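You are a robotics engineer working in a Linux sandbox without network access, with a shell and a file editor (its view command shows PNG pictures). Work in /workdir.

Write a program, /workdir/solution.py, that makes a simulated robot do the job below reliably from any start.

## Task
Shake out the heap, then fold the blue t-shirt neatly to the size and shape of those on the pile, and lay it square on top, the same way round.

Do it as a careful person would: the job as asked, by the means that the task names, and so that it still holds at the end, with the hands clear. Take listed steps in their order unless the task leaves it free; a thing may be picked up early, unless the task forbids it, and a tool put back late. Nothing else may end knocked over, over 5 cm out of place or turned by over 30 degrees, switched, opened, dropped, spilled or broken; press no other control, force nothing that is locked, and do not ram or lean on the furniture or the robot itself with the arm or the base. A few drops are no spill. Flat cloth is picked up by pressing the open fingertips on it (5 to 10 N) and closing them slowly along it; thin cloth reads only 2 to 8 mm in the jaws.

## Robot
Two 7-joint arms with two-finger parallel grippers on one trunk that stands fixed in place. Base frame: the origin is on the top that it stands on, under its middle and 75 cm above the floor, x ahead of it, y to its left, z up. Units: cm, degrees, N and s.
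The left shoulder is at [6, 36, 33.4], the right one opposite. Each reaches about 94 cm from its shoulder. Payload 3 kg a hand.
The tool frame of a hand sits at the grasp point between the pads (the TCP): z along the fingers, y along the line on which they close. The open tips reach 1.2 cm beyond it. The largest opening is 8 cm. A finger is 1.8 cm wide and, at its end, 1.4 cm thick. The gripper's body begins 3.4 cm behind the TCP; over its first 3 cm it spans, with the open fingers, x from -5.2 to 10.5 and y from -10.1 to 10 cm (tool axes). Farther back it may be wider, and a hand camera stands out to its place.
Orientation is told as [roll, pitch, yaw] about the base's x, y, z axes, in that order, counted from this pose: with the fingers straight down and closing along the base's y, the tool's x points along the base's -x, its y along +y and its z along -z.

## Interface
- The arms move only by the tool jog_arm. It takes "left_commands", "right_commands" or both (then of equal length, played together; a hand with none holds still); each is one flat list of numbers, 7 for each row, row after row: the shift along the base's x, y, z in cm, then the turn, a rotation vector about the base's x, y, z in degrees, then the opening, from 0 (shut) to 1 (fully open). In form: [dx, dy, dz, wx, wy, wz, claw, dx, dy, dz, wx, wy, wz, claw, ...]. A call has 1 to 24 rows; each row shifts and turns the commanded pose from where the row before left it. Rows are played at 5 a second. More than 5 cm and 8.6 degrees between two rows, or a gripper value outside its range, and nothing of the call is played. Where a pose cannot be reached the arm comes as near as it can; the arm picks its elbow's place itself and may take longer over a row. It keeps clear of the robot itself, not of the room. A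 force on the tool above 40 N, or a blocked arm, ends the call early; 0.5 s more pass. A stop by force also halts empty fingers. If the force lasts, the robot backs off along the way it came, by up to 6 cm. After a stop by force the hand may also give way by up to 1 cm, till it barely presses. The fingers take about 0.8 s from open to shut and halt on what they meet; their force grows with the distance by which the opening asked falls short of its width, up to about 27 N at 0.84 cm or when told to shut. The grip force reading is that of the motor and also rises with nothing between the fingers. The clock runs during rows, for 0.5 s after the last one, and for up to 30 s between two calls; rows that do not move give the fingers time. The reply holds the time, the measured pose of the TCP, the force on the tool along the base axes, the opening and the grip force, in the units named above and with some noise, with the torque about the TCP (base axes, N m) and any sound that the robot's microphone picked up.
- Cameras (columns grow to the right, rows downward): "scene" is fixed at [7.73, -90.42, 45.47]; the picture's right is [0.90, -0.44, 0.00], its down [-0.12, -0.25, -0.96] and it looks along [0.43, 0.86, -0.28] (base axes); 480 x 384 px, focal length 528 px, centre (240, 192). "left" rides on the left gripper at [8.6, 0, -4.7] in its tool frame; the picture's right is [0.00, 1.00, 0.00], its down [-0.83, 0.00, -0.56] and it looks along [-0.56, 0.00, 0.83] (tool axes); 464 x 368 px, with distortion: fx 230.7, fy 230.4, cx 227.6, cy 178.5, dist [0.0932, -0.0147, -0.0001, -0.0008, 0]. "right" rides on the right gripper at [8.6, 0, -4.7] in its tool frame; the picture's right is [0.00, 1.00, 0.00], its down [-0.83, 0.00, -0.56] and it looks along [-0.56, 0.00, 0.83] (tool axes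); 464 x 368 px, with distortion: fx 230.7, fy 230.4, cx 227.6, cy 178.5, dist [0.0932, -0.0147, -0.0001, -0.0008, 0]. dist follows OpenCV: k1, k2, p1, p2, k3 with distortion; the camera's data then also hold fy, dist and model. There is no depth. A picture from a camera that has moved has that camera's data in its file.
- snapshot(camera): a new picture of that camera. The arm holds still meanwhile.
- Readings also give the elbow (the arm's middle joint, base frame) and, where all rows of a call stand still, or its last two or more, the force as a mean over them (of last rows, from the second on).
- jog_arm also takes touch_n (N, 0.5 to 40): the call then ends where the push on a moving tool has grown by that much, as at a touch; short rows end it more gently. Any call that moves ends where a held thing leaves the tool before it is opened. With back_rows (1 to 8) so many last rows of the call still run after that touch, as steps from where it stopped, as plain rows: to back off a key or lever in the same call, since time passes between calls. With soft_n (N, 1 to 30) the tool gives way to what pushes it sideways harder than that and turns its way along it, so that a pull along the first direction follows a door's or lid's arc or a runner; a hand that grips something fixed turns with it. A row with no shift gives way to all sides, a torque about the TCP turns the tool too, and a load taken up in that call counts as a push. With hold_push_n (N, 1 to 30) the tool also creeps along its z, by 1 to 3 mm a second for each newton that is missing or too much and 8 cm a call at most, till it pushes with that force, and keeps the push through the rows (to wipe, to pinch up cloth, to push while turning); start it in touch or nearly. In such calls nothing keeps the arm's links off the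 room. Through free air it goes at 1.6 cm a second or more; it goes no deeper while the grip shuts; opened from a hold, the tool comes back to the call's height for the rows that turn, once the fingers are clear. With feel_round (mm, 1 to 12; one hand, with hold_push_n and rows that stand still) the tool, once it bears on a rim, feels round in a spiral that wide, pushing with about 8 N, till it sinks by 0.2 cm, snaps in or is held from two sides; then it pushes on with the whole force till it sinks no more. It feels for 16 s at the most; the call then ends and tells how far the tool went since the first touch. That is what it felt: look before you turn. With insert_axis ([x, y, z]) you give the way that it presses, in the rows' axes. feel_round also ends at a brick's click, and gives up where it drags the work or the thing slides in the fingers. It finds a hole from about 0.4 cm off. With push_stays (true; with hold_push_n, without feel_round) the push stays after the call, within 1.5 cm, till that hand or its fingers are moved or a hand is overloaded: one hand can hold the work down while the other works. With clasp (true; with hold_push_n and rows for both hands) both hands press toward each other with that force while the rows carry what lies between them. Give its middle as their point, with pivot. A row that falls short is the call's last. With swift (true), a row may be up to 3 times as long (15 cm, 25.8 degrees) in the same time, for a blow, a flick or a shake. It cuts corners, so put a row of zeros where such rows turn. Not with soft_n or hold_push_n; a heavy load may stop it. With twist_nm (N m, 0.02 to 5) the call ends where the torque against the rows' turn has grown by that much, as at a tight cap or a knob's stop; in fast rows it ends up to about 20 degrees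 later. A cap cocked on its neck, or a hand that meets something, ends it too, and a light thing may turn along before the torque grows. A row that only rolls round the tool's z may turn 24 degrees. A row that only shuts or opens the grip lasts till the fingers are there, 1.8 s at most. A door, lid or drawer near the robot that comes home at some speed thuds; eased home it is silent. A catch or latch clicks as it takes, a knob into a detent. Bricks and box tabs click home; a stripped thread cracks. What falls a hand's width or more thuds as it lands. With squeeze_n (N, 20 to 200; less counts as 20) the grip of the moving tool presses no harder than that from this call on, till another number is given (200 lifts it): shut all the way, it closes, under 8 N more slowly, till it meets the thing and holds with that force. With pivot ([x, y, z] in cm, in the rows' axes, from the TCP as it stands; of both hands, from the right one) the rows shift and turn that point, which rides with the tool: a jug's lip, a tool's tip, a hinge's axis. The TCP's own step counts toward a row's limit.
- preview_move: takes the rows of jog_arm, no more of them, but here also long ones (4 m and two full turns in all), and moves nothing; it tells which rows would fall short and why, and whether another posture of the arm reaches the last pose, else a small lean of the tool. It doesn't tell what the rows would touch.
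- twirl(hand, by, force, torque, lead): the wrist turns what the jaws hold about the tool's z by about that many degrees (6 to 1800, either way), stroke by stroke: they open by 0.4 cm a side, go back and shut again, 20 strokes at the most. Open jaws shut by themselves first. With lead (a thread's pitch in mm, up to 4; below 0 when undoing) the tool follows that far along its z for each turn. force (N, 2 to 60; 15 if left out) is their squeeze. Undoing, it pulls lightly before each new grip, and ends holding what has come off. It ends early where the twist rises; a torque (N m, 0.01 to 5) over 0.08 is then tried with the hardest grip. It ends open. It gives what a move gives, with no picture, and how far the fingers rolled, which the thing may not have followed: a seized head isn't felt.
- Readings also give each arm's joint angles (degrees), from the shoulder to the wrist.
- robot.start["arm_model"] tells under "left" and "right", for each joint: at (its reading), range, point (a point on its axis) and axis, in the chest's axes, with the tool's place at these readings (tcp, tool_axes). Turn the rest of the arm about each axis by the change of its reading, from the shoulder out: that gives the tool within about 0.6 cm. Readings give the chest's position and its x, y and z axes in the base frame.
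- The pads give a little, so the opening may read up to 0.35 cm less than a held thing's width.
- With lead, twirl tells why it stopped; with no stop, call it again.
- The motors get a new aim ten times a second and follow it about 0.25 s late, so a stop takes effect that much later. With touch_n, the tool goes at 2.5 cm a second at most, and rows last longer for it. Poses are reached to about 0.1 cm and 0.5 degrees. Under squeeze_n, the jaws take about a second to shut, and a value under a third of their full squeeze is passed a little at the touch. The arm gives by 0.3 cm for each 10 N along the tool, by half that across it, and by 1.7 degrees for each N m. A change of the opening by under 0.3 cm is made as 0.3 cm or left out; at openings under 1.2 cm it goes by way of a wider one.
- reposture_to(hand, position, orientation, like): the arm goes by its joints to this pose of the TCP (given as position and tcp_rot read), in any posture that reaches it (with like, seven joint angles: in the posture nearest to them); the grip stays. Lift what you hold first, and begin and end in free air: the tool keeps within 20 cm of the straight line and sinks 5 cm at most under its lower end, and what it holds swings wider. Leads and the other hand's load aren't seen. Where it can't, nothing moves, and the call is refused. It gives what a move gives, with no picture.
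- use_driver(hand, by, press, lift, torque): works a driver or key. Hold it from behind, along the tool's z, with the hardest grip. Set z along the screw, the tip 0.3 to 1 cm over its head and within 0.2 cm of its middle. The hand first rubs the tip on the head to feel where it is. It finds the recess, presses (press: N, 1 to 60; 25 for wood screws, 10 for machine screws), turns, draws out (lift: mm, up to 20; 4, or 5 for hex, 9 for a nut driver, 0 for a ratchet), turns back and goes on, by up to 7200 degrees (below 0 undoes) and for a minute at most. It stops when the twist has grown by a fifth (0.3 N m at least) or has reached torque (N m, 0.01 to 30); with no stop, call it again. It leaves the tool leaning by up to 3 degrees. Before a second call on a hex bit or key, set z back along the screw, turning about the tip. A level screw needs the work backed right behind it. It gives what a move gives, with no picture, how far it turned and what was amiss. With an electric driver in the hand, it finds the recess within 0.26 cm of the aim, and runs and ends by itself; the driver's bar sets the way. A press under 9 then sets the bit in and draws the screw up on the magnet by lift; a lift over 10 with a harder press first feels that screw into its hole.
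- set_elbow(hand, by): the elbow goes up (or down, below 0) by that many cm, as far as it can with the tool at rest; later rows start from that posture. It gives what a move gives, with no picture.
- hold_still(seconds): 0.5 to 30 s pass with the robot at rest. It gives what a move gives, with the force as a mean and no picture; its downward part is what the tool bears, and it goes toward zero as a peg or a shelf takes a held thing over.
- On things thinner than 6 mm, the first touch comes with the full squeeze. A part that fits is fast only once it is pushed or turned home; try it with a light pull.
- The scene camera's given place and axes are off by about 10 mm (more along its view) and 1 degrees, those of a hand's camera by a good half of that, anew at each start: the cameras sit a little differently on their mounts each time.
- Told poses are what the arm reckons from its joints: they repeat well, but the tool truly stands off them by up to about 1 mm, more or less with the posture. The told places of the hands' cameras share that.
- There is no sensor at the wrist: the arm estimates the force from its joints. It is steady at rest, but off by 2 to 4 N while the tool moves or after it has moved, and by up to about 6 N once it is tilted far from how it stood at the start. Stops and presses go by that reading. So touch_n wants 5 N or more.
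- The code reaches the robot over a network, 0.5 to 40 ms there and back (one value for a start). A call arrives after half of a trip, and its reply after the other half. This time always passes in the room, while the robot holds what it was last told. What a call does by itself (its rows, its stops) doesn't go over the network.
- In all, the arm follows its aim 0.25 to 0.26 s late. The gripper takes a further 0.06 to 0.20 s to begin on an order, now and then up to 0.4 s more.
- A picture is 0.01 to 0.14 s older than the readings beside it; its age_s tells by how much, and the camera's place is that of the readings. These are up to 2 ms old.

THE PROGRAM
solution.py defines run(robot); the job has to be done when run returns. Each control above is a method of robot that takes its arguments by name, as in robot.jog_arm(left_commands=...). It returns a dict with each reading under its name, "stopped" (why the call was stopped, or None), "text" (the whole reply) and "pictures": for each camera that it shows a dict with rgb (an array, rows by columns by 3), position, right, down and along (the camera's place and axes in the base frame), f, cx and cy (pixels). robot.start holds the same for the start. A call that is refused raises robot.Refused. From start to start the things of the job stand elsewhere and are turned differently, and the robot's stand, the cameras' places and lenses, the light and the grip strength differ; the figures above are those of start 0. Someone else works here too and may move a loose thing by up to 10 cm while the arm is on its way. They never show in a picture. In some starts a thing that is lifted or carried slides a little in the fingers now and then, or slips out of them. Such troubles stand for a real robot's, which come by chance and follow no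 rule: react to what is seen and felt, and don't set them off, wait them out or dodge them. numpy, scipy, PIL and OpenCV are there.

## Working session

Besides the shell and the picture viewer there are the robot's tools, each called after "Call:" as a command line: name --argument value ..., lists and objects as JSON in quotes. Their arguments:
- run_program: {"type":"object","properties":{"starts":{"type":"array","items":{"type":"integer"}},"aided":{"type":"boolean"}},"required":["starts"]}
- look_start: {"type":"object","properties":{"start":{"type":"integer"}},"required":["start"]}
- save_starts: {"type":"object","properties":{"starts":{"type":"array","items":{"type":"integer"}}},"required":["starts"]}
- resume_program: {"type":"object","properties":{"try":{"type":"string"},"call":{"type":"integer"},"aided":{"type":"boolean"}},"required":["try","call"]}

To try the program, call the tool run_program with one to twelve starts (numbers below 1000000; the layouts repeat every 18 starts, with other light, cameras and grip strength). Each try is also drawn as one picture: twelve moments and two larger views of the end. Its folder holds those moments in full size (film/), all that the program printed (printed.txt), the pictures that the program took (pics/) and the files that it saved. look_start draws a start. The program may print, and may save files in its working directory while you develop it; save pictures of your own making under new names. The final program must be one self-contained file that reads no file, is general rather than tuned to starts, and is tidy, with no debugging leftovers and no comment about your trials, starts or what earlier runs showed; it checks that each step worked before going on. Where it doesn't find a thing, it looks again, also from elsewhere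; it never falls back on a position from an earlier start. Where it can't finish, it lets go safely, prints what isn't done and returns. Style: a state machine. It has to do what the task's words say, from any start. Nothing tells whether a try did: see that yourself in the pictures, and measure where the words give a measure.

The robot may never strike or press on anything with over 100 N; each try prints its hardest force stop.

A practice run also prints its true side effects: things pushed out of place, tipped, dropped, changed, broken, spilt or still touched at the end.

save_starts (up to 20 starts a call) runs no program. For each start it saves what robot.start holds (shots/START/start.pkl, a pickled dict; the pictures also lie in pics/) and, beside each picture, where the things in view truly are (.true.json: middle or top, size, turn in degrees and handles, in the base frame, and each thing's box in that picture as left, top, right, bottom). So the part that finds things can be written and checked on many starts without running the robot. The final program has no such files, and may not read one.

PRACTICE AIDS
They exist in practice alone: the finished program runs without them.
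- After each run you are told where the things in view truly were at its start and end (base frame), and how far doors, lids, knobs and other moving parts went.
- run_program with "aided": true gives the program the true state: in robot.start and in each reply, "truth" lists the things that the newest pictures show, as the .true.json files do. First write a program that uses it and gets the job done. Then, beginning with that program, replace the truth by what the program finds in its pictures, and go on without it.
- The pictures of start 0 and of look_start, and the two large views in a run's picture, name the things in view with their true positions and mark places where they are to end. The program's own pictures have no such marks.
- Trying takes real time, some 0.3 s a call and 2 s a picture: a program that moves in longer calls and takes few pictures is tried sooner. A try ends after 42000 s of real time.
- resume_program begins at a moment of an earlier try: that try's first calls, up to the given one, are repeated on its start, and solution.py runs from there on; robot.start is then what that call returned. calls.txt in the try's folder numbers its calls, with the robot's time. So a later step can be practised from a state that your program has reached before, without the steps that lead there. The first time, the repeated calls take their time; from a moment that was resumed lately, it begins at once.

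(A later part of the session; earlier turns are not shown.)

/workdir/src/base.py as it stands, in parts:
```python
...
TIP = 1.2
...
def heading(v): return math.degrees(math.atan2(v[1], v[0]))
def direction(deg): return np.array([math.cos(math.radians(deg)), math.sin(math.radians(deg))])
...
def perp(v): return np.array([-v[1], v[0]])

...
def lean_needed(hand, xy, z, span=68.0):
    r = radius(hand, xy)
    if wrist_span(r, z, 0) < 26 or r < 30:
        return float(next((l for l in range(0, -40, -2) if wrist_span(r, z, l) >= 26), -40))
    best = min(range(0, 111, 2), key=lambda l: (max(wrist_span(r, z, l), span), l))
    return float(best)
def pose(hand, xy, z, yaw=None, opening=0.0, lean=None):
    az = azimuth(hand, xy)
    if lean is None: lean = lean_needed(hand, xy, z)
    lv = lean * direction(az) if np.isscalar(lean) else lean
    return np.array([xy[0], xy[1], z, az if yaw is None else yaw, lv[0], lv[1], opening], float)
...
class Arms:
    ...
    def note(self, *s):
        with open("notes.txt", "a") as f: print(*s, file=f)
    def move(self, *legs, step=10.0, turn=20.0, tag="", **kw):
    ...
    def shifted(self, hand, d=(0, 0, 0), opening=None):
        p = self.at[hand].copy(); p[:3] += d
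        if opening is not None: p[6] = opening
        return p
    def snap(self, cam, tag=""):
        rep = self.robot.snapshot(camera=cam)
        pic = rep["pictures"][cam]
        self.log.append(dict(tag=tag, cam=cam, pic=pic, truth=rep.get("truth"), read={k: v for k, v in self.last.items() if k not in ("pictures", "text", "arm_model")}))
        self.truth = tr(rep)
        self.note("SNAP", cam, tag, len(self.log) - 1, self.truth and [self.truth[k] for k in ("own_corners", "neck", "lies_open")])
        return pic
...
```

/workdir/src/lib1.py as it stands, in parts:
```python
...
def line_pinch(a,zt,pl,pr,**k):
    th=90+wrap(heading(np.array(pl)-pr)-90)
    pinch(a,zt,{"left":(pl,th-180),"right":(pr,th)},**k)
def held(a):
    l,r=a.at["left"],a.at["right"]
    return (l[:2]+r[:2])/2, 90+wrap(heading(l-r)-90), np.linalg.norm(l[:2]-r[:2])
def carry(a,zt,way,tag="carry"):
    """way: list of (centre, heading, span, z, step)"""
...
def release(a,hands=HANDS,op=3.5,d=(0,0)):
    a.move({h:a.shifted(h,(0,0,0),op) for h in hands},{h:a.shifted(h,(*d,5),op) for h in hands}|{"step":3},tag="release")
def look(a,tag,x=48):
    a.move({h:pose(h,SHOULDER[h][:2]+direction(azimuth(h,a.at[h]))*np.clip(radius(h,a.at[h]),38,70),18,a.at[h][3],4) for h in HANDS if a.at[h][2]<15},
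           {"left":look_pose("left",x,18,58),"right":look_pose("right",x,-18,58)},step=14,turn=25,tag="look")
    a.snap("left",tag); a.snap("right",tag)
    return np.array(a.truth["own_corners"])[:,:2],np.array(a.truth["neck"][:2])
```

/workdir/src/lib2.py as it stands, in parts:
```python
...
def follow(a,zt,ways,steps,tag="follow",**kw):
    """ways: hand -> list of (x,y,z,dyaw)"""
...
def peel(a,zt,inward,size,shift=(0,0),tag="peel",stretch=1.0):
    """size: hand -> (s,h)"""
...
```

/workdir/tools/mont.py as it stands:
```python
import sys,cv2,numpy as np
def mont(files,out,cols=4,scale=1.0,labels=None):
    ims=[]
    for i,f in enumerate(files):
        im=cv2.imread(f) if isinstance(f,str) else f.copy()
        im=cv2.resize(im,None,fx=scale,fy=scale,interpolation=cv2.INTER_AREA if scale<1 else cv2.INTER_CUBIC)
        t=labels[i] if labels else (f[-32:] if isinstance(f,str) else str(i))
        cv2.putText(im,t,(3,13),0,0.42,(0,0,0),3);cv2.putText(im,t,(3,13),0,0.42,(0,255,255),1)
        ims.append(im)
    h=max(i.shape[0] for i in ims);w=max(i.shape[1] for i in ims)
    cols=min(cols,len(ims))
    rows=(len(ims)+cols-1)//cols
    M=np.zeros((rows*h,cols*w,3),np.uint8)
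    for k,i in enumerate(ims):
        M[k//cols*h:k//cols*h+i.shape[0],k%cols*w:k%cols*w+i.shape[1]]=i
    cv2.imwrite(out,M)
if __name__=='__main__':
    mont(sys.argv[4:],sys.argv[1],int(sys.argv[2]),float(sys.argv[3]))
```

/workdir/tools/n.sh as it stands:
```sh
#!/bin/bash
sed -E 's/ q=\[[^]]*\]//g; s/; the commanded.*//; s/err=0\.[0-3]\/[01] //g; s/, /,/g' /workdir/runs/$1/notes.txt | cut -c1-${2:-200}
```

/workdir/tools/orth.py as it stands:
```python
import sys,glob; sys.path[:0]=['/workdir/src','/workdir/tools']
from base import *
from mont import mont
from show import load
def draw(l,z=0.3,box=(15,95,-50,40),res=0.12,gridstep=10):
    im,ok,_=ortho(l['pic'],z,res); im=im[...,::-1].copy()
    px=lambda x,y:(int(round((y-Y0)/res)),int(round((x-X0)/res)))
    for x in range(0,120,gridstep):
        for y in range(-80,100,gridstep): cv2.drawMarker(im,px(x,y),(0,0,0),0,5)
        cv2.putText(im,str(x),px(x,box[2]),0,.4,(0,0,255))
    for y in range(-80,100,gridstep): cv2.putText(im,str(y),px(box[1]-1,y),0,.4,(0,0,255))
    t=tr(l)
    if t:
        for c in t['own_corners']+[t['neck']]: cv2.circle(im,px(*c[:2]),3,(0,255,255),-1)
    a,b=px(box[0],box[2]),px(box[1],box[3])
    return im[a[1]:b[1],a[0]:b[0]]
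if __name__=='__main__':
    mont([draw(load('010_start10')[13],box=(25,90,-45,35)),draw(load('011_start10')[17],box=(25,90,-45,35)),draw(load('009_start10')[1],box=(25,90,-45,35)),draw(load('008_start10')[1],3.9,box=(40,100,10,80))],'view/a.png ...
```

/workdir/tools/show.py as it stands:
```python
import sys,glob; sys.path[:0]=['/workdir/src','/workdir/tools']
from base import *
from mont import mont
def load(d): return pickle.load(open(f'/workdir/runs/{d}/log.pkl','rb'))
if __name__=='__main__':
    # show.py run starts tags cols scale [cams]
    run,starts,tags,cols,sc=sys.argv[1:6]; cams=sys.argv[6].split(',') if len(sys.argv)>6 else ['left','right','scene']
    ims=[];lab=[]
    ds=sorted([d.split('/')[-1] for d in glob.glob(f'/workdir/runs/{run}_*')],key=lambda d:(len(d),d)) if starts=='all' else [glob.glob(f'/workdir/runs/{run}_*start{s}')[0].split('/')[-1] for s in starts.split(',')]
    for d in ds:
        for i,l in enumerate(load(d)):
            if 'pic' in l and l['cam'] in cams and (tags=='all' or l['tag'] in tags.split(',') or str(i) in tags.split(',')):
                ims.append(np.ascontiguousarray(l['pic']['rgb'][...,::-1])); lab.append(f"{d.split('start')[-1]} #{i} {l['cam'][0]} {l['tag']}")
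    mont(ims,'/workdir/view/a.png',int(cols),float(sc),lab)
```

View /workdir/view/a.png

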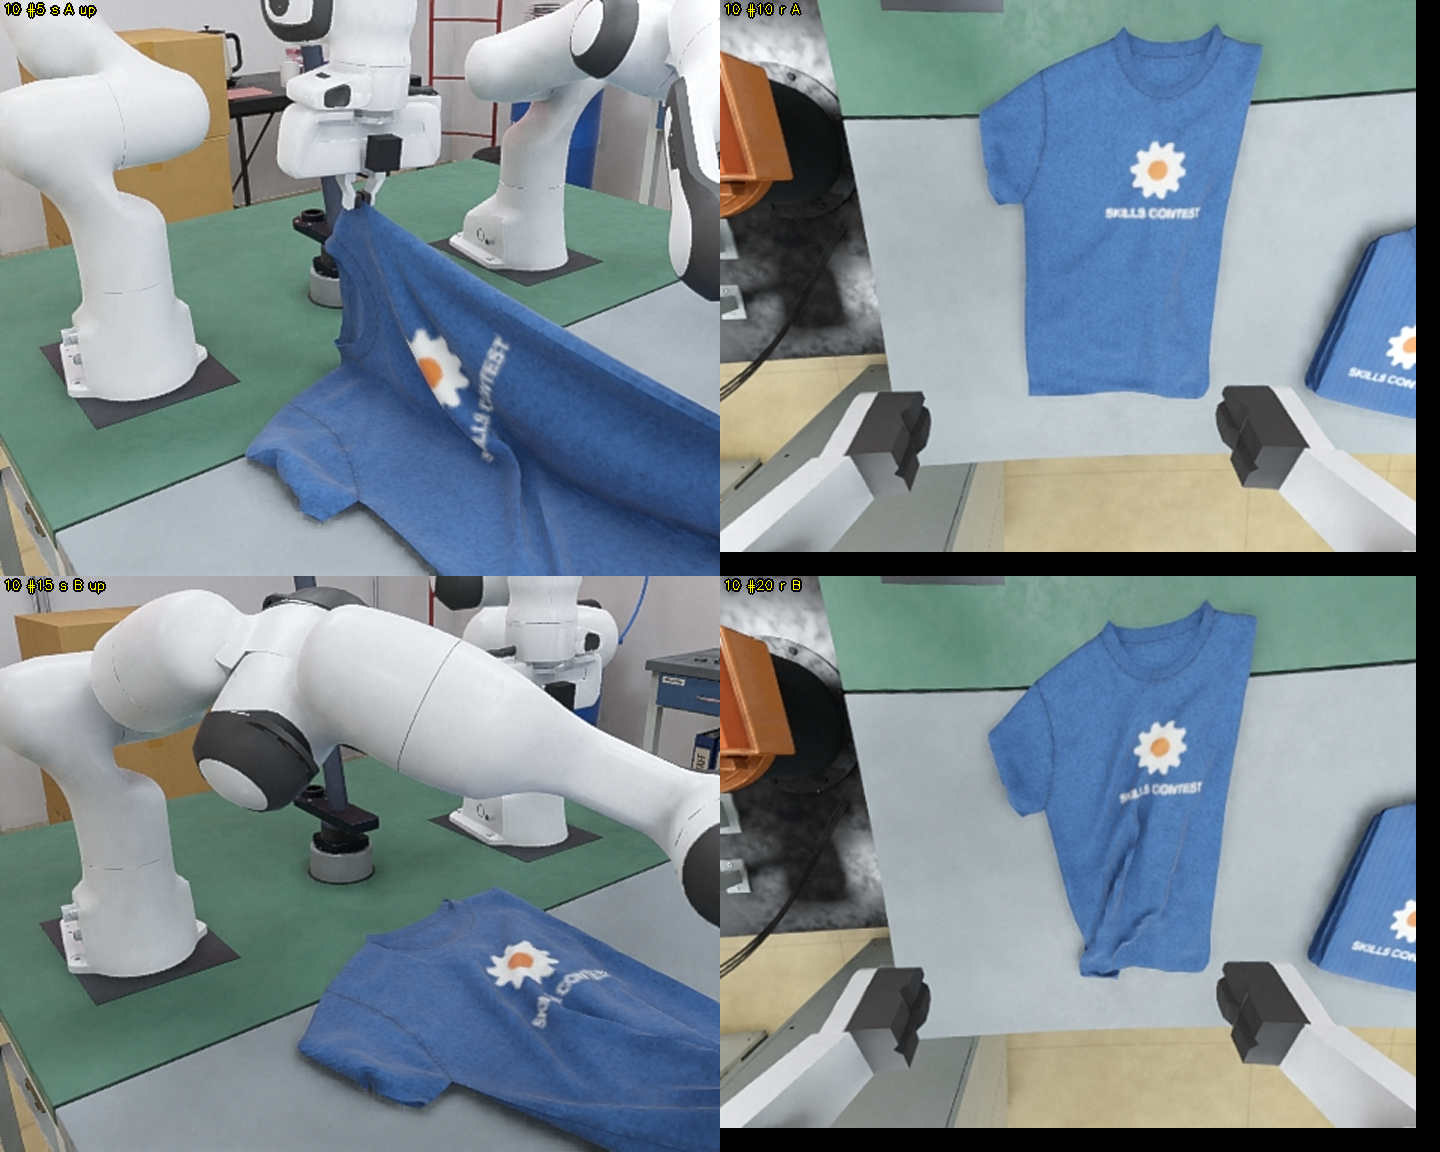

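```bash
cd /workdir && tail -22 runs/014_start10/calls.txt | tr '\n' ';'; cat > tools/o.py <<'EOF'
import sys; sys.path[:0]=['/workdir/src','/workdir/tools']
from orth import *
# o.py box z res cols run:idx ...
box=eval(sys.argv[1]); z=float(sys.argv[2]); res=float(sys.argv[3])
ims=[];lab=[]
for s in sys.argv[5:]:
    r,i=s.split(':'); d=glob.glob(f'/workdir/runs/{r}*')[0].split('/')[-1]; L=load(d)
    for j,l in enumerate(L):
        if 'pic' in l and (str(j) in i.split(',') or l['tag']+'/'+l['cam'][0] in i.split(',') or '*/'+l['cam'][0]==i):
            ims.append(draw(l,z,box,res)); lab.append(f"{r} {j} {l['tag']}")
mont(ims,'/workdir/view/a.png',int(sys.argv[4]),1,lab)
EOF
python3 tools/o.py 12,92,-40,25 0.5 0.11 2 014:9,10
```

```text
48 93.8 s snapshot;49 93.8 s snapshot;50 96.8 s jog_arm;51 97.7 s jog_arm;52 103.2 s jog_arm;53 106.1 s jog_arm;54 106.1 s snapshot;55 110.0 s jog_arm;56 111.7 s jog_arm;57 114.3 s jog_arm;58 114.3 s snapshot;59 114.4 s snapshot;60 117.3 s jog_arm;61 118.2 s jog_arm;62 123.8 s jog_arm;63 125.9 s jog_arm;64 126.0 s snapshot;65 128.5 s jog_arm;66 130.0 s jog_arm;67 132.6 s jog_arm;68 132.7 s snapshot;69 132.7 s snapshot;
```

View /workdir/view/a.png

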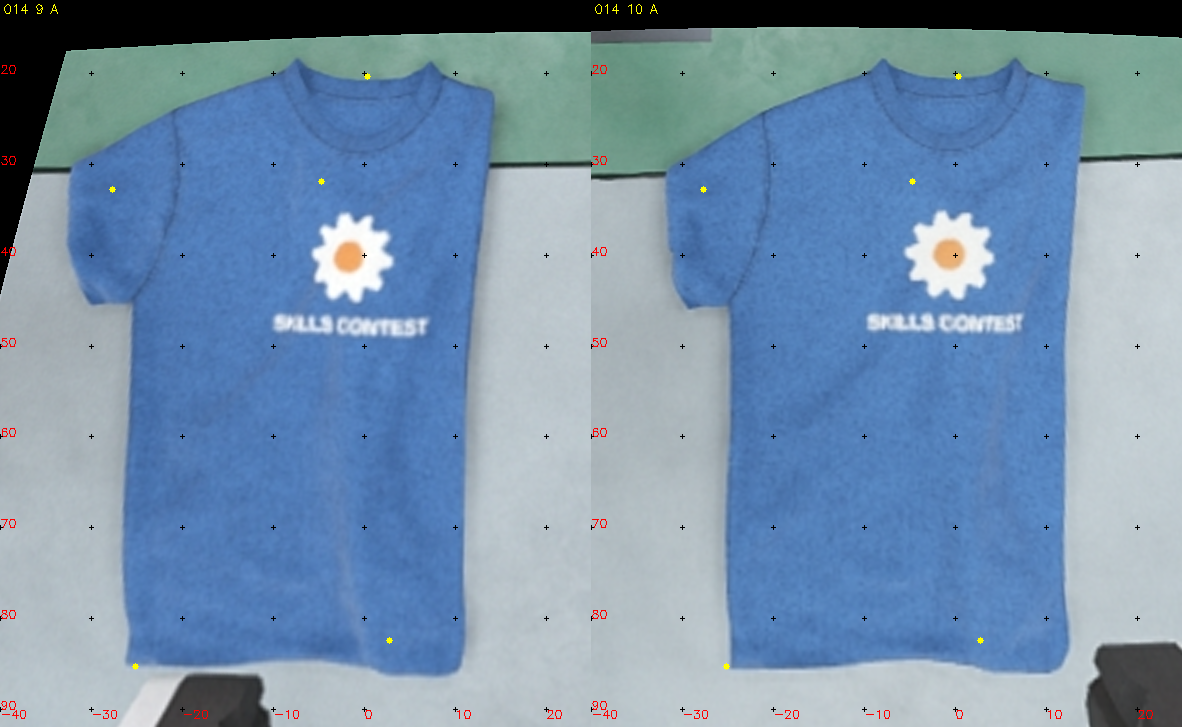

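```bash
cd /workdir && cat >> src/lib2.py <<'EOF'
def pinch(a,zt,grips,opening=4.0,tag="pinch",high=8,thick=0.5):
    over={h:pose(h,xy,zt+high,yaw,opening,lean=float(np.clip(lean_needed(h,xy,zt+4,70),-20,20))) for h,(xy,yaw) in grips.items()}
    down={h:p.copy() for h,p in over.items()}
    for p in down.values(): p[2]=zt+TIP+thick+0.02*np.linalg.norm(p[4:6])
    a.move(over,dict(down,step=4),tag=tag+" down")
    a.move({h:a.shifted(h) for h in grips}|{"rows":3},{h:a.shifted(h,opening=0) for h in grips},hold_push_n=8,tag=tag+" shut")
    a.note("height",[round(float(a.at[h][2]-zt),2) for h in grips])
    if min(a.last[h+"_opening"] for h in grips)<0.1: raise Exception("empty")
EOF
cat > src/e6.py <<'EOF'
def go(a,robot):
    zt=0.0
    line_pinch(a,zt,np.array([24.3,-15]),np.array([83,-16.5]))
    peel(a,zt,np.array([0.02,1]),{"right":(14,13),"left":(27,25)},shift=(0,-.7),tag="B")
    release(a); c,n=look(a,"B")
    line_pinch(a,zt,np.array([56,9.5]),np.array([55.3,-13]),thick=0.8)
    peel(a,zt,np.array([-1,0.03]),{"right":(31,30),"left":(31,30)},shift=(2,0),tag="C",stretch=0.5)
    release(a); c,n=look(a,"C",40)
    a.snap("scene","C")
EOF
cat src/base.py src/lib1.py src/lib2.py src/e6.py > solution.py && python3 tools/mock.py 10 && tail -1 /tmp/mock/notes.txt | cut -c1-200
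```

```text
SNAP scene C 18 [[[54.8, -27.4, 0.1], [52.2, -25.6, 0.1], [55.1, -18.6, 2.5], [54.0, -19.3, 0.0]], [43.4, -22.7, 8.7], 0.1]
```

Call:
resume_program --try "014_start10" --call 59 --aided true

```text
start 10: the program ran to its end; ended at 150 s after 19 calls; force stops 0; side effects: none; picture: runs/015_start10/film.png
truly, at the start (base frame, cm): blue t-shirt middle [46.4, -23.6, 5.3], its own corners (two of the hem, then the upper outer ends) [[54.8, -27.4, 0.1], [52.2, -25.6, 0.1], [55.1, -18.6, 2.5], [54.0, -19.3, 0.0]], the middle of its top edge [43.4, -22.7, 8.7], 10% lying open
truly, at the end (base frame, cm): blue t-shirt middle [42.0, -2.8, 1.7], its own corners (two of the hem, then the upper outer ends) [[39.3, -12.0, 0.1], [42.1, 3.0, 0.3], [35.8, -5.4, 1.8], [33.4, 0.6, 1.4]], the middle of its top edge [23.7, -1.9, 0.1], 31% lying open
```

```bash
cd /workdir; tools/n.sh 015_start10 220 | grep -v "SNAP left"; python3 tools/show.py 015 all "B,C up,C" 2 1.5 right,scene
```

```text
pinch down n=12S dt=3.1 t=117.5 real=7 l[24,-15,2,-2,0,0] F=[-1,1,1] o=3.99/0 r[83,-16,2,179,4,1] F=[2,0,0] o=3.99/0
pinch shut n=4 dt=6.1 t=123.6 real=67 l[24,-15,1,-2,0,0] F=[0,0,8] o=0.42/10 r[83,-16,1,179,4,1] err=0.5/0 F=[1,1,7] o=0.48/24
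height [1.39,1.4]
B up n=7S dt=2.1 t=125.7 real=23 l[27,11,25,-2,0,0] err=0.4/0 F=[1,-2,0] o=0.42/10 r[84,-3,12,179,16,7] err=0.6/0 F=[1,1,-3] o=0.46/24
SNAP scene B up 3 [[[85.3,-7.1,6.4],[82.1,1.7,1.2],[32.5,-5.5,1.0],[30.3,4.9,4.3]],[21.0,10.9,9.7],0.29]
B down n=10 dt=2.6 t=128.3 real=32 l[24,-15,2,-2,0,0] F=[1,1,1] o=0.42/10 r[84,-17,2,179,8,2] F=[1,1,1] o=0.46/24
release n=3 dt=1.5 t=129.8 real=17 l[24,-15,7,-2,0,0] F=[0,0,1] o=3.53/0 r[84,-17,7,179,7,2] F=[0,0,-1] o=3.46/0
look n=10S dt=2.7 t=132.5 real=5 l[48,18,58,0,-20,0] F=[0,1,-1] o=8.00/0 r[48,-18,58,0,-20,0] F=[0,0,0] o=7.98/0
SNAP right B 8 [[[86.4,-11.5,0.1],[82.5,1.1,1.1],[33.0,-6.7,0.9],[31.2,0.1,0.7]],[19.6,-1.3,0.1],0.54]
pinch down n=8S dt=2.3 t=134.8 real=7 l[56,10,2,-91,0,0] F=[0,2,2] o=3.99/0 r[55,-13,2,88,0,0] F=[0,1,0] o=3.97/0
pinch shut n=4 dt=6.2 t=141.0 real=75 l[56,9,1,-91,0,0] err=0.7/0 F=[-1,0,8] o=0.29/17 r[55,-13,2,88,0,0] err=0.5/0 F=[1,0,8] o=0.34/37
height [1.42,1.64]
C up n=8S dt=2.5 t=143.5 real=30 l[27,11,30,-92,0,0] err=0.4/0 F=[0,0,0] o=0.29/16 r[26,-12,30,88,0,0] err=0.5/0 F=[1,2,-2] o=0.34/37
SNAP scene C up 12 [[[32.6,-12.4,0.1],[33.7,3.5,0.4],[26.1,-5.0,5.7],[24.8,0.9,4.0]],[19.7,-0.7,0.1],0.14]
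C down n=11 dt=2.9 t=146.4 real=38 l[58,10,2,-92,0,0] F=[-1,1,1] o=0.29/16 r[57,-13,2,88,0,0] F=[-1,1,2] o=0.34/37
release n=3 dt=1.6 t=148.0 real=20 l[58,10,7,-92,0,0] F=[0,0,2] o=3.51/0 r[57,-13,7,88,0,0] F=[1,2,-1] o=3.53/0
look n=5S dt=1.7 t=149.7 real=2 l[40,18,58,0,-20,0] F=[1,1,-1] o=8.00/0 r[40,-18,58,0,-20,0] F=[-1,1,-1] o=8.00/0
SNAP right C 17 [[[39.3,-12.0,0.1],[42.1,3.0,0.3],[35.8,-5.4,1.8],[33.4,0.6,1.4]],[23.7,-1.9,0.1],0.31]
SNAP scene C 18 [[[39.3,-12.0,0.1],[42.1,3.0,0.3],[35.8,-5.4,1.8],[33.4,0.6,1.4]],[23.7,-1.9,0.1],0.31]
```

View /workdir/view/a.png

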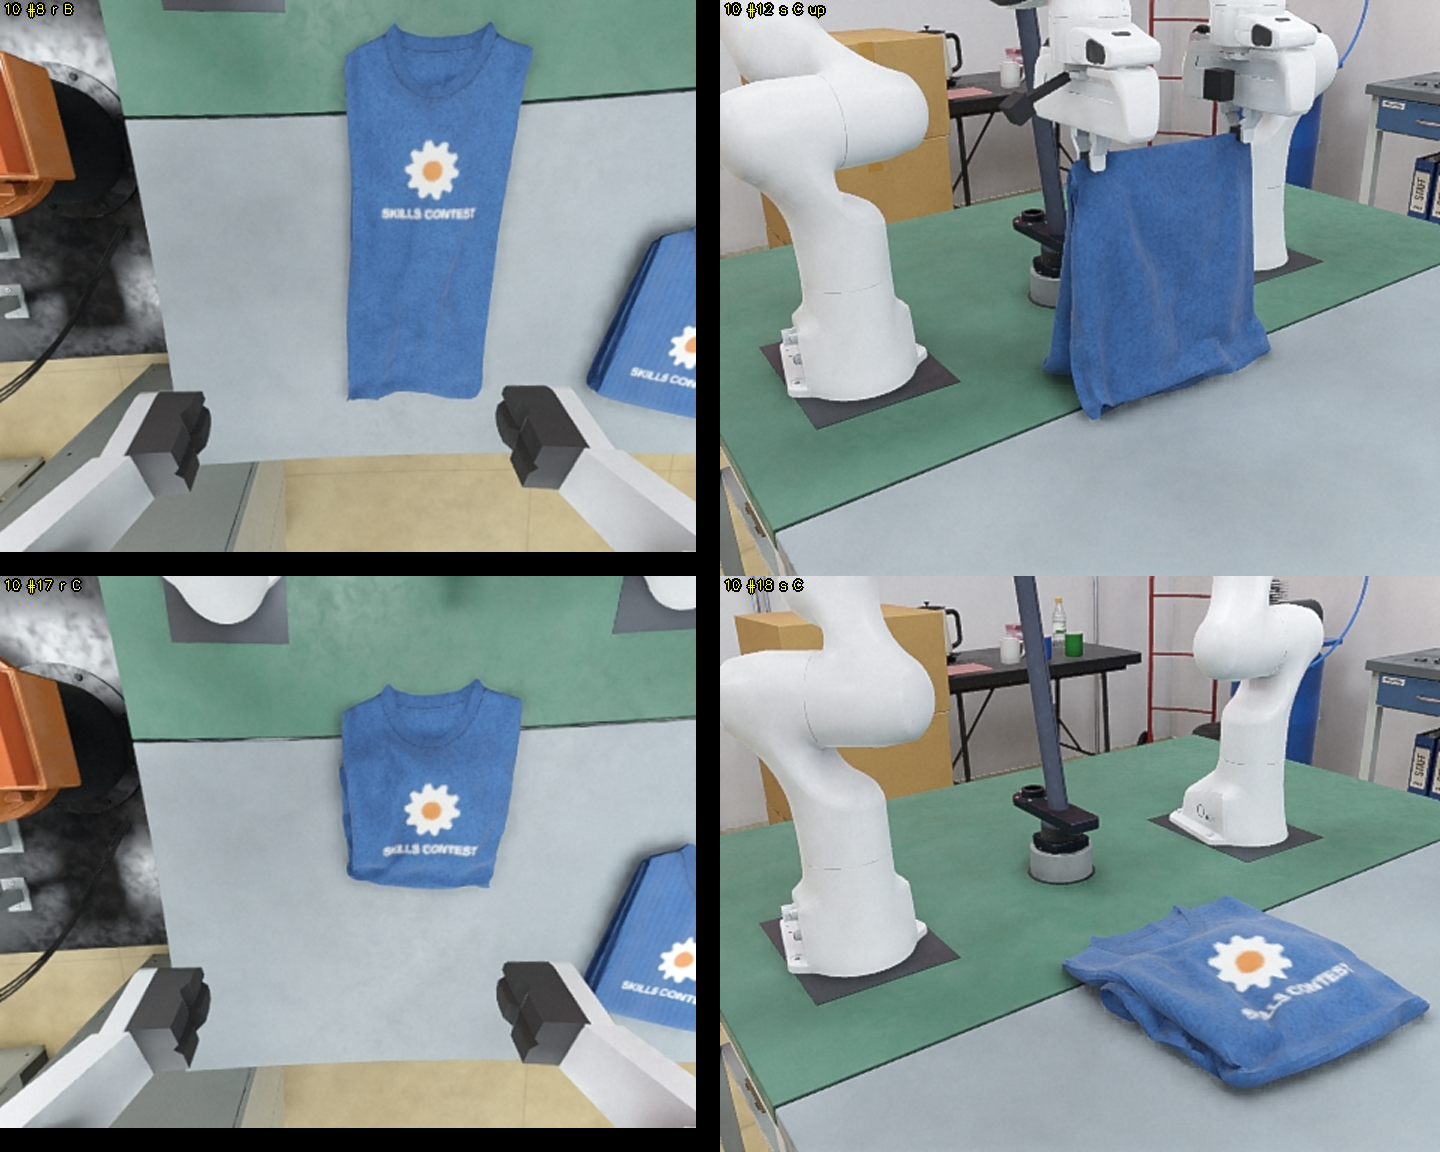

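```bash
cd /workdir && sed -n '60,80p' runs/015_start10/calls.txt | tr '\n' ';'; cat > src/e7.py <<'EOF'
PC=np.array([69.3,47.7]); AX=direction(-13); LF=perp(AX)
def go(a,robot):
    zt=0.0
    line_pinch(a,zt,np.array([55,9.8]),np.array([54.3,-13.5]),thick=0.8)
    m,th,d=held(a); d+=0.7; far=PC-36*LF+17*AX
    carry(a,zt,[(m+(-14,2),th,d,26,7),(far-36*AX,77,d,42,6),(far-36*AX,77,d,40,.7),(far-33*AX,77,d,36,4),(far-4*AX,77,d,5,5),(far,77,d,3,3)],"C")
    release(a); c,n=look(a,"C",48)
    a.snap("scene","C")
EOF
cat src/base.py src/lib1.py src/lib2.py src/e7.py > solution.py && python3 tools/mock.py 10 && tail -1 /tmp/mock/notes.txt | cut -c1-100
```

```text
60 117.5 s jog_arm;61 123.6 s jog_arm;62 125.7 s jog_arm;63 125.7 s snapshot;64 128.3 s jog_arm;65 129.8 s jog_arm;66 132.5 s jog_arm;67 132.5 s snapshot;68 132.5 s snapshot;69 134.8 s jog_arm;70 141.0 s jog_arm;71 143.5 s jog_arm;72 143.6 s snapshot;73 146.4 s jog_arm;74 148.0 s jog_arm;75 149.7 s jog_arm;76 149.7 s snapshot;77 149.8 s snapshot;78 149.8 s snapshot;SNAP scene C 8 [[[54.8, -27.4, 0.1], [52.2, -25.6, 0.1], [55.1, -18.6, 2.5], [54.0, -19.3, 0.0]], [4
```

Call:
resume_program --try "015_start10" --call 68 --aided true

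```text
start 10: the program ran to its end; ended at 153 s after 9 calls; force stops 0; side effects: none; picture: runs/016_start10/film.png
truly, at the start (base frame, cm): blue t-shirt middle [46.4, -23.6, 5.3], its own corners (two of the hem, then the upper outer ends) [[54.8, -27.4, 0.1], [52.2, -25.6, 0.1], [55.1, -18.6, 2.5], [54.0, -19.3, 0.0]], the middle of its top edge [43.4, -22.7, 8.7], 10% lying open
truly, at the end (base frame, cm): blue t-shirt middle [61.8, 10.8, 1.8], its own corners (two of the hem, then the upper outer ends) [[48.3, 0.6, 0.9], [57.5, 23.5, 0.1], [55.0, 24.4, 1.2], [51.1, 5.8, 0.0]], the middle of its top edge [43.7, 13.6, 0.1], 34% lying open
```

```bash
cd /workdir; tools/n.sh 016_start10 220 | grep -v "SNAP left"; tail -1 runs/016_start10/calls.txt; python3 tools/show.py 016 all "C" 3 1.3
```

```text
pinch down n=8S dt=2.2 t=134.7 real=6 l[55,10,2,-92,0,0] F=[0,1,2] o=3.99/0 r[54,-14,2,88,0,0] F=[-1,1,0] o=3.97/0
pinch shut n=4 dt=6.1 t=140.8 real=78 l[55,10,1,-91,0,0] err=0.6/0 F=[-1,0,8] o=0.34/7 r[54,-13,2,88,0,0] err=0.4/0 F=[1,1,8] o=0.29/9
height [1.42,1.6]
C n=24S dt=6.1 t=146.9 real=67 l[76,22,5,-103,0,0] F=[-1,0,0] o=0.27/4 r[71,-2,5,77,0,0] F=[0,1,0] o=0.27/9
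C n=2 dt=1.7 t=148.6 real=21 l[81,20,3,-103,0,0] F=[-2,1,2] o=0.27/4 r[75,-3,3,77,2,1] F=[1,2,-1] o=0.27/9
release n=3 dt=1.7 t=150.3 real=15 l[80,20,8,-103,0,0] F=[0,1,1] o=3.49/0 r[75,-3,8,77,2,1] F=[1,2,0] o=3.49/0
look n=6S dt=2.6 t=152.9 real=2 l[48,18,58,0,-20,0] F=[0,1,0] o=7.96/0 r[48,-18,58,0,-20,0] F=[0,1,-1] o=7.98/0
SNAP right C 7 [[[48.3,0.6,0.9],[57.5,23.5,0.1],[55.0,24.4,1.2],[51.1,5.8,0.0]],[43.7,13.6,0.1],0.34]
SNAP scene C 8 [[[48.3,0.6,0.9],[57.5,23.5,0.1],[55.0,24.4,1.2],[51.1,5.8,0.0]],[43.7,13.6,0.1],0.34]
77 153.0 s snapshot
```

View /workdir/view/a.png

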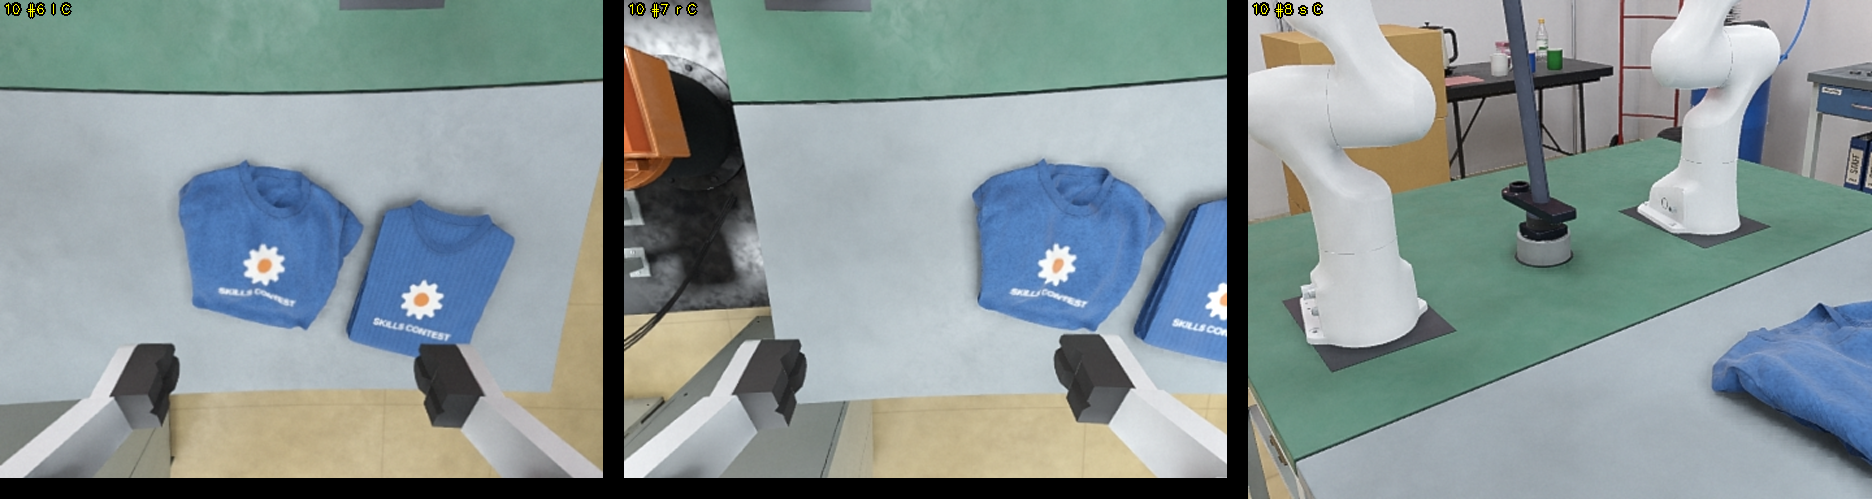

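```bash
cd /workdir && cat > src/e8.py <<'EOF'
PC=np.array([69.3,47.7]); AX=direction(-13); LF=perp(AX)
def go(a,robot):
    zt=0.0
    a.move({"right":np.array([50,-22,45,80,0,0,8.])},tag="watch")
    pinch(a,zt,{"left":(np.array([41.5,8.5]),-2)},thick=1.2)
    a.snap("right","held")
    for i,w in enumerate([[(48,13,2.2,-8),(62,21,2.2,-15)],[(*(PC-19*LF),5,4),(*(PC-15*LF),10,4)],[(*(PC-3*LF),10,0)],[(*(PC+8*LF),9,0),(*(PC+11*LF),6.5,0)]]):
        follow(a,zt,{"left":w},[3]*len(w),"drag"); a.snap("right","d%d"%i)
    release(a,["left"]); c,n=look(a,"end",52)
EOF
cat src/base.py src/lib1.py src/lib2.py src/e8.py > solution.py && python3 tools/mock.py 10 && tail -1 /tmp/mock/notes.txt | cut -c1-100
```

```text
SNAP right end 15 [[[54.8, -27.4, 0.1], [52.2, -25.6, 0.1], [55.1, -18.6, 2.5], [54.0, -19.3, 0.0]],
```

Call:
resume_program --try "015_start10" --call 78 --aided true

```text
start 10: the program ran to its end; ended at 167 s after 16 calls; force stops 0; side effects: none; picture: runs/017_start10/film.png
truly, at the start (base frame, cm): blue t-shirt middle [46.4, -23.6, 5.3], its own corners (two of the hem, then the upper outer ends) [[54.8, -27.4, 0.1], [52.2, -25.6, 0.1], [55.1, -18.6, 2.5], [54.0, -19.3, 0.0]], the middle of its top edge [43.4, -22.7, 8.7], 10% lying open
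truly, at the end (base frame, cm): blue t-shirt middle [67.5, 38.8, 4.3], its own corners (two of the hem, then the upper outer ends) [[65.5, 19.1, 0.1], [66.0, 30.2, 0.3], [66.0, 44.3, 4.9], [61.5, 37.2, 0.0]], the middle of its top edge [53.0, 45.8, 4.1], 27% lying open
```

```bash
cd /workdir; tools/n.sh 017_start10 220 | grep -v "SNAP left"; python3 tools/show.py 017 all all 4 1.0
```

```text
watch n=5S dt=1.5 t=151.3 real=1 r[50,-22,45,80,-1,0] F=[0,0,-2] o=8.00/0
pinch down n=8S dt=2.2 t=153.5 real=10 l[41,8,3,-2,0,0] F=[0,1,6] o=4.01/0
pinch shut n=4 dt=2.7 t=156.2 real=46 l[41,8,2,-2,0,0] F=[0,-1,7] o=0.53/37
height [2.34]
SNAP right held 3 [[[39.2,-11.3,0.1],[42.1,3.9,0.2],[35.8,-4.3,1.9],[33.5,1.8,1.3]],[23.7,-0.1,0.1],0.3]
drag n=9 dt=2.4 t=158.6 real=42 l[62,21,2,-17,0,0] F=[-3,-1,9] o=0.50/38
SNAP right d0 5 [[[53.2,3.2,0.1],[61.3,16.4,0.2],[52.6,10.9,2.0],[52.4,17.4,1.3]],[42.3,18.9,0.1],0.3]
drag n=7 dt=2.0 t=160.6 real=28 l[66,33,10,-13,0,0] err=0.4/0 F=[0,-1,0] o=0.50/37
SNAP right d1 7 [[[58.5,12.9,0.1],[64.8,26.4,0.3],[57.6,21.8,2.7],[57.5,28.0,2.1]],[47.7,29.1,0.2],0.27]
drag n=4 dt=1.3 t=161.9 real=20 l[69,45,10,-13,0,0] F=[0,0,0] o=0.50/37
SNAP right d2 9 [[[59.7,14.2,0.1],[64.7,27.1,0.3],[62.6,31.8,3.4],[60.4,33.4,2.6]],[50.5,37.5,3.0],0.25]
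drag n=6 dt=1.8 t=163.7 real=30 l[72,58,7,-13,0,0] F=[0,-2,2] o=0.50/37
SNAP right d3 11 [[[65.5,19.1,0.1],[66.0,30.3,0.4],[66.1,44.6,5.1],[61.5,37.2,0.0]],[53.0,45.8,4.2],0.27]
release n=3 dt=1.4 t=165.1 real=20 l[72,58,11,-13,0,0] F=[0,1,0] o=3.51/0
look n=6S dt=1.8 t=166.9 real=1 l[52,18,58,0,-19,0] F=[0,1,-1] o=7.96/0 r[52,-18,58,0,-20,0] F=[0,1,0] o=8.00/0
SNAP right end 15 [[[65.5,19.1,0.1],[66.0,30.2,0.3],[66.0,44.3,4.9],[61.5,37.2,0.0]],[53.0,45.8,4.1],0.27]
```

View /workdir/view/a.png

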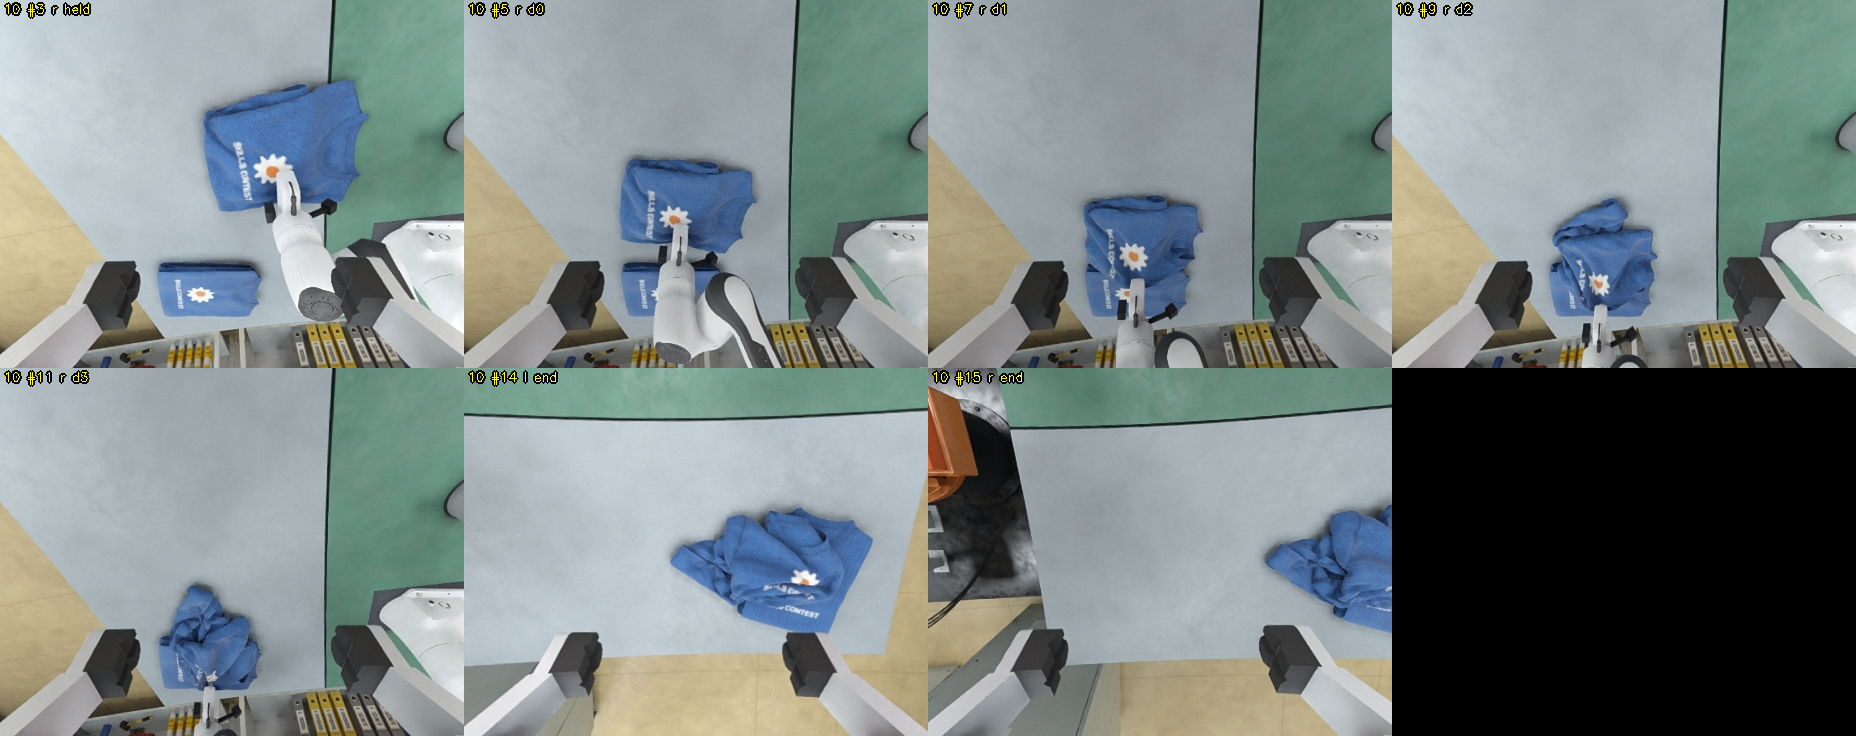

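```bash
cd /workdir && cat > src/e9.py <<'EOF'
PC=np.array([69.3,47.7]); AX=direction(-13); LF=perp(AX)
def go(a,robot):
    zt=0.0
    a.move({"right":np.array([50,-30,45,80,0,0,8.])},tag="watch")
    g=np.array([56.5,-3.2])
    pinch(a,zt,{"left":(g,-92)},thick=1.2,opening=5)
    a.snap("right","held")
    R0=g-26*direction(-2); R1=PC+(15.5-26)*AX; M=R1-30*direction(42); h0=heading(M-R0)
    W=lambda R,th,z:(*(R+26*direction(th)),z,th+2)
    legs=[[W(R0,t,3) for t in np.linspace(-2,h0,6)[1:]]]
    legs=[[W(R0+(M-R0)*f,th,3) for f,th in((0,15),(0,35),(0.1,55),(0.3,62),(0.5,60))],
          [W(R0+(M-R0)*.6,56,9),W(R0+(M-R0)*.85,50,11),W(M+(R1-M)*.15,44,11)],
          [W(M+(R1-M)*.6,42,9)],
          [W(M+(R1-M)*.95,36,7)],
          [W(R1,t,6.5) for t in(22,10,-2,-13)]]
    for i,w in enumerate(legs):
        follow(a,zt,{"left":w},[3.5]*len(w),"drag"); a.snap("right","d%d"%i)
    release(a,["left"],op=4.5); c,n=look(a,"end",52)
EOF
cat > src/e10.py <<'EOF'
PC=np.array([69.3,47.7]); AX=direction(-13); LF=perp(AX)
def go(a,robot):
    zt=0.0
    a.move({"right":np.array([50,-22,45,80,0,0,8.])},tag="watch")
    p=np.array([44,9.5,9,-2,0,-7,8.]); q=p.copy(); q[2]=2.3
    a.move({"left":p},{"left":q,"step":4},tag="down")
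    a.move({"left":a.shifted("left"),"rows":3},{"left":a.shifted("left",opening=0)},hold_push_n=10,tag="shut")
    a.snap("right","held"); a.snap("left","held")
    for i,w in enumerate([[(50,13,2.2,-8),(65,20,2.2,-11)],[(*(PC-19*LF+3*AX),6,0),(*(PC-15*LF+3*AX),11,0)],[(*(PC-3*LF+3*AX),10,0)],[(*(PC+8*LF+3*AX),8,0),(*(PC+11*LF+3*AX),6.5,0)]]):
        follow(a,zt,{"left":w},[3]*len(w),"drag"); a.snap("right","d%d"%i)
    release(a,["left"],op=7); c,n=look(a,"end",52)
EOF
cat src/base.py src/lib1.py src/lib2.py src/e9.py > solution.py && python3 tools/mock.py 10 && grep drag /tmp/mock/notes.txt | cut -c1-100
```

```text
drag n=15 dt=3.5 t=8.2 real=0 l[47,36,3,-30,0,0] err=0.0/0 F=[0,0,0] o=0.50/0 q=[37,23,-1,92,0,65,36
drag n=15 dt=3.5 t=11.7 real=0 l[59,51,11,16,0,0] err=0.0/0 F=[0,0,0] o=0.50/0 q=[37,23,-1,92,0,65,3
drag n=7 dt=1.9 t=13.6 real=0 l[69,59,9,60,0,0] err=0.0/0 F=[0,0,0] o=0.50/0 q=[37,23,-1,92,0,65,36]
drag n=6 dt=1.7 t=15.3 real=0 l[79,64,7,98,0,0] err=0.0/0 F=[0,0,0] o=0.50/0 q=[37,23,-1,92,0,65,36]
drag n=10 dt=2.5 t=17.8 real=0 l[84,44,6,87,2,0] err=0.0/0 F=[0,0,0] o=0.50/0 q=[37,23,-1,92,0,65,36
```

Call:
resume_program --try "015_start10" --call 78 --aided true

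```text
start 10: the program ran to its end; ended at 174 s after 18 calls; force stops 0; side effects: none; picture: runs/018_start10/film.png
truly, at the start (base frame, cm): blue t-shirt middle [46.4, -23.6, 5.3], its own corners (two of the hem, then the upper outer ends) [[54.8, -27.4, 0.1], [52.2, -25.6, 0.1], [55.1, -18.6, 2.5], [54.0, -19.3, 0.0]], the middle of its top edge [43.4, -22.7, 8.7], 10% lying open
truly, at the end (base frame, cm): blue t-shirt middle [72.2, 43.8, 5.6], its own corners (two of the hem, then the upper outer ends) [[59.1, 33.7, 4.6], [60.9, 50.3, 4.4], [66.1, 41.1, 6.2], [64.1, 47.0, 6.0]], the middle of its top edge [54.9, 44.5, 4.0], 23% lying open
```

```bash
cd /workdir && cat src/base.py src/lib1.py src/lib2.py src/e10.py > solution.py && python3 tools/mock.py 10 && tail -1 /tmp/mock/notes.txt | cut -c1-100
```

```text
SNAP right end 16 [[[54.8, -27.4, 0.1], [52.2, -25.6, 0.1], [55.1, -18.6, 2.5], [54.0, -19.3, 0.0]],
```

Call:
resume_program --try "015_start10" --call 78 --aided true

```text
start 10: the program ran to its end; ended at 168 s after 17 calls; force stops 0; side effects: none; picture: runs/019_start10/film.png
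truly, at the start (base frame, cm): blue t-shirt middle [46.4, -23.6, 5.3], its own corners (two of the hem, then the upper outer ends) [[54.8, -27.4, 0.1], [52.2, -25.6, 0.1], [55.1, -18.6, 2.5], [54.0, -19.3, 0.0]], the middle of its top edge [43.4, -22.7, 8.7], 10% lying open
truly, at the end (base frame, cm): blue t-shirt middle [71.4, 46.4, 5.7], its own corners (two of the hem, then the upper outer ends) [[65.9, 36.3, 0.1], [70.8, 51.8, 4.1], [65.5, 45.5, 7.1], [63.6, 51.3, 7.7]], the middle of its top edge [58.2, 45.5, 4.0], 23% lying open
```

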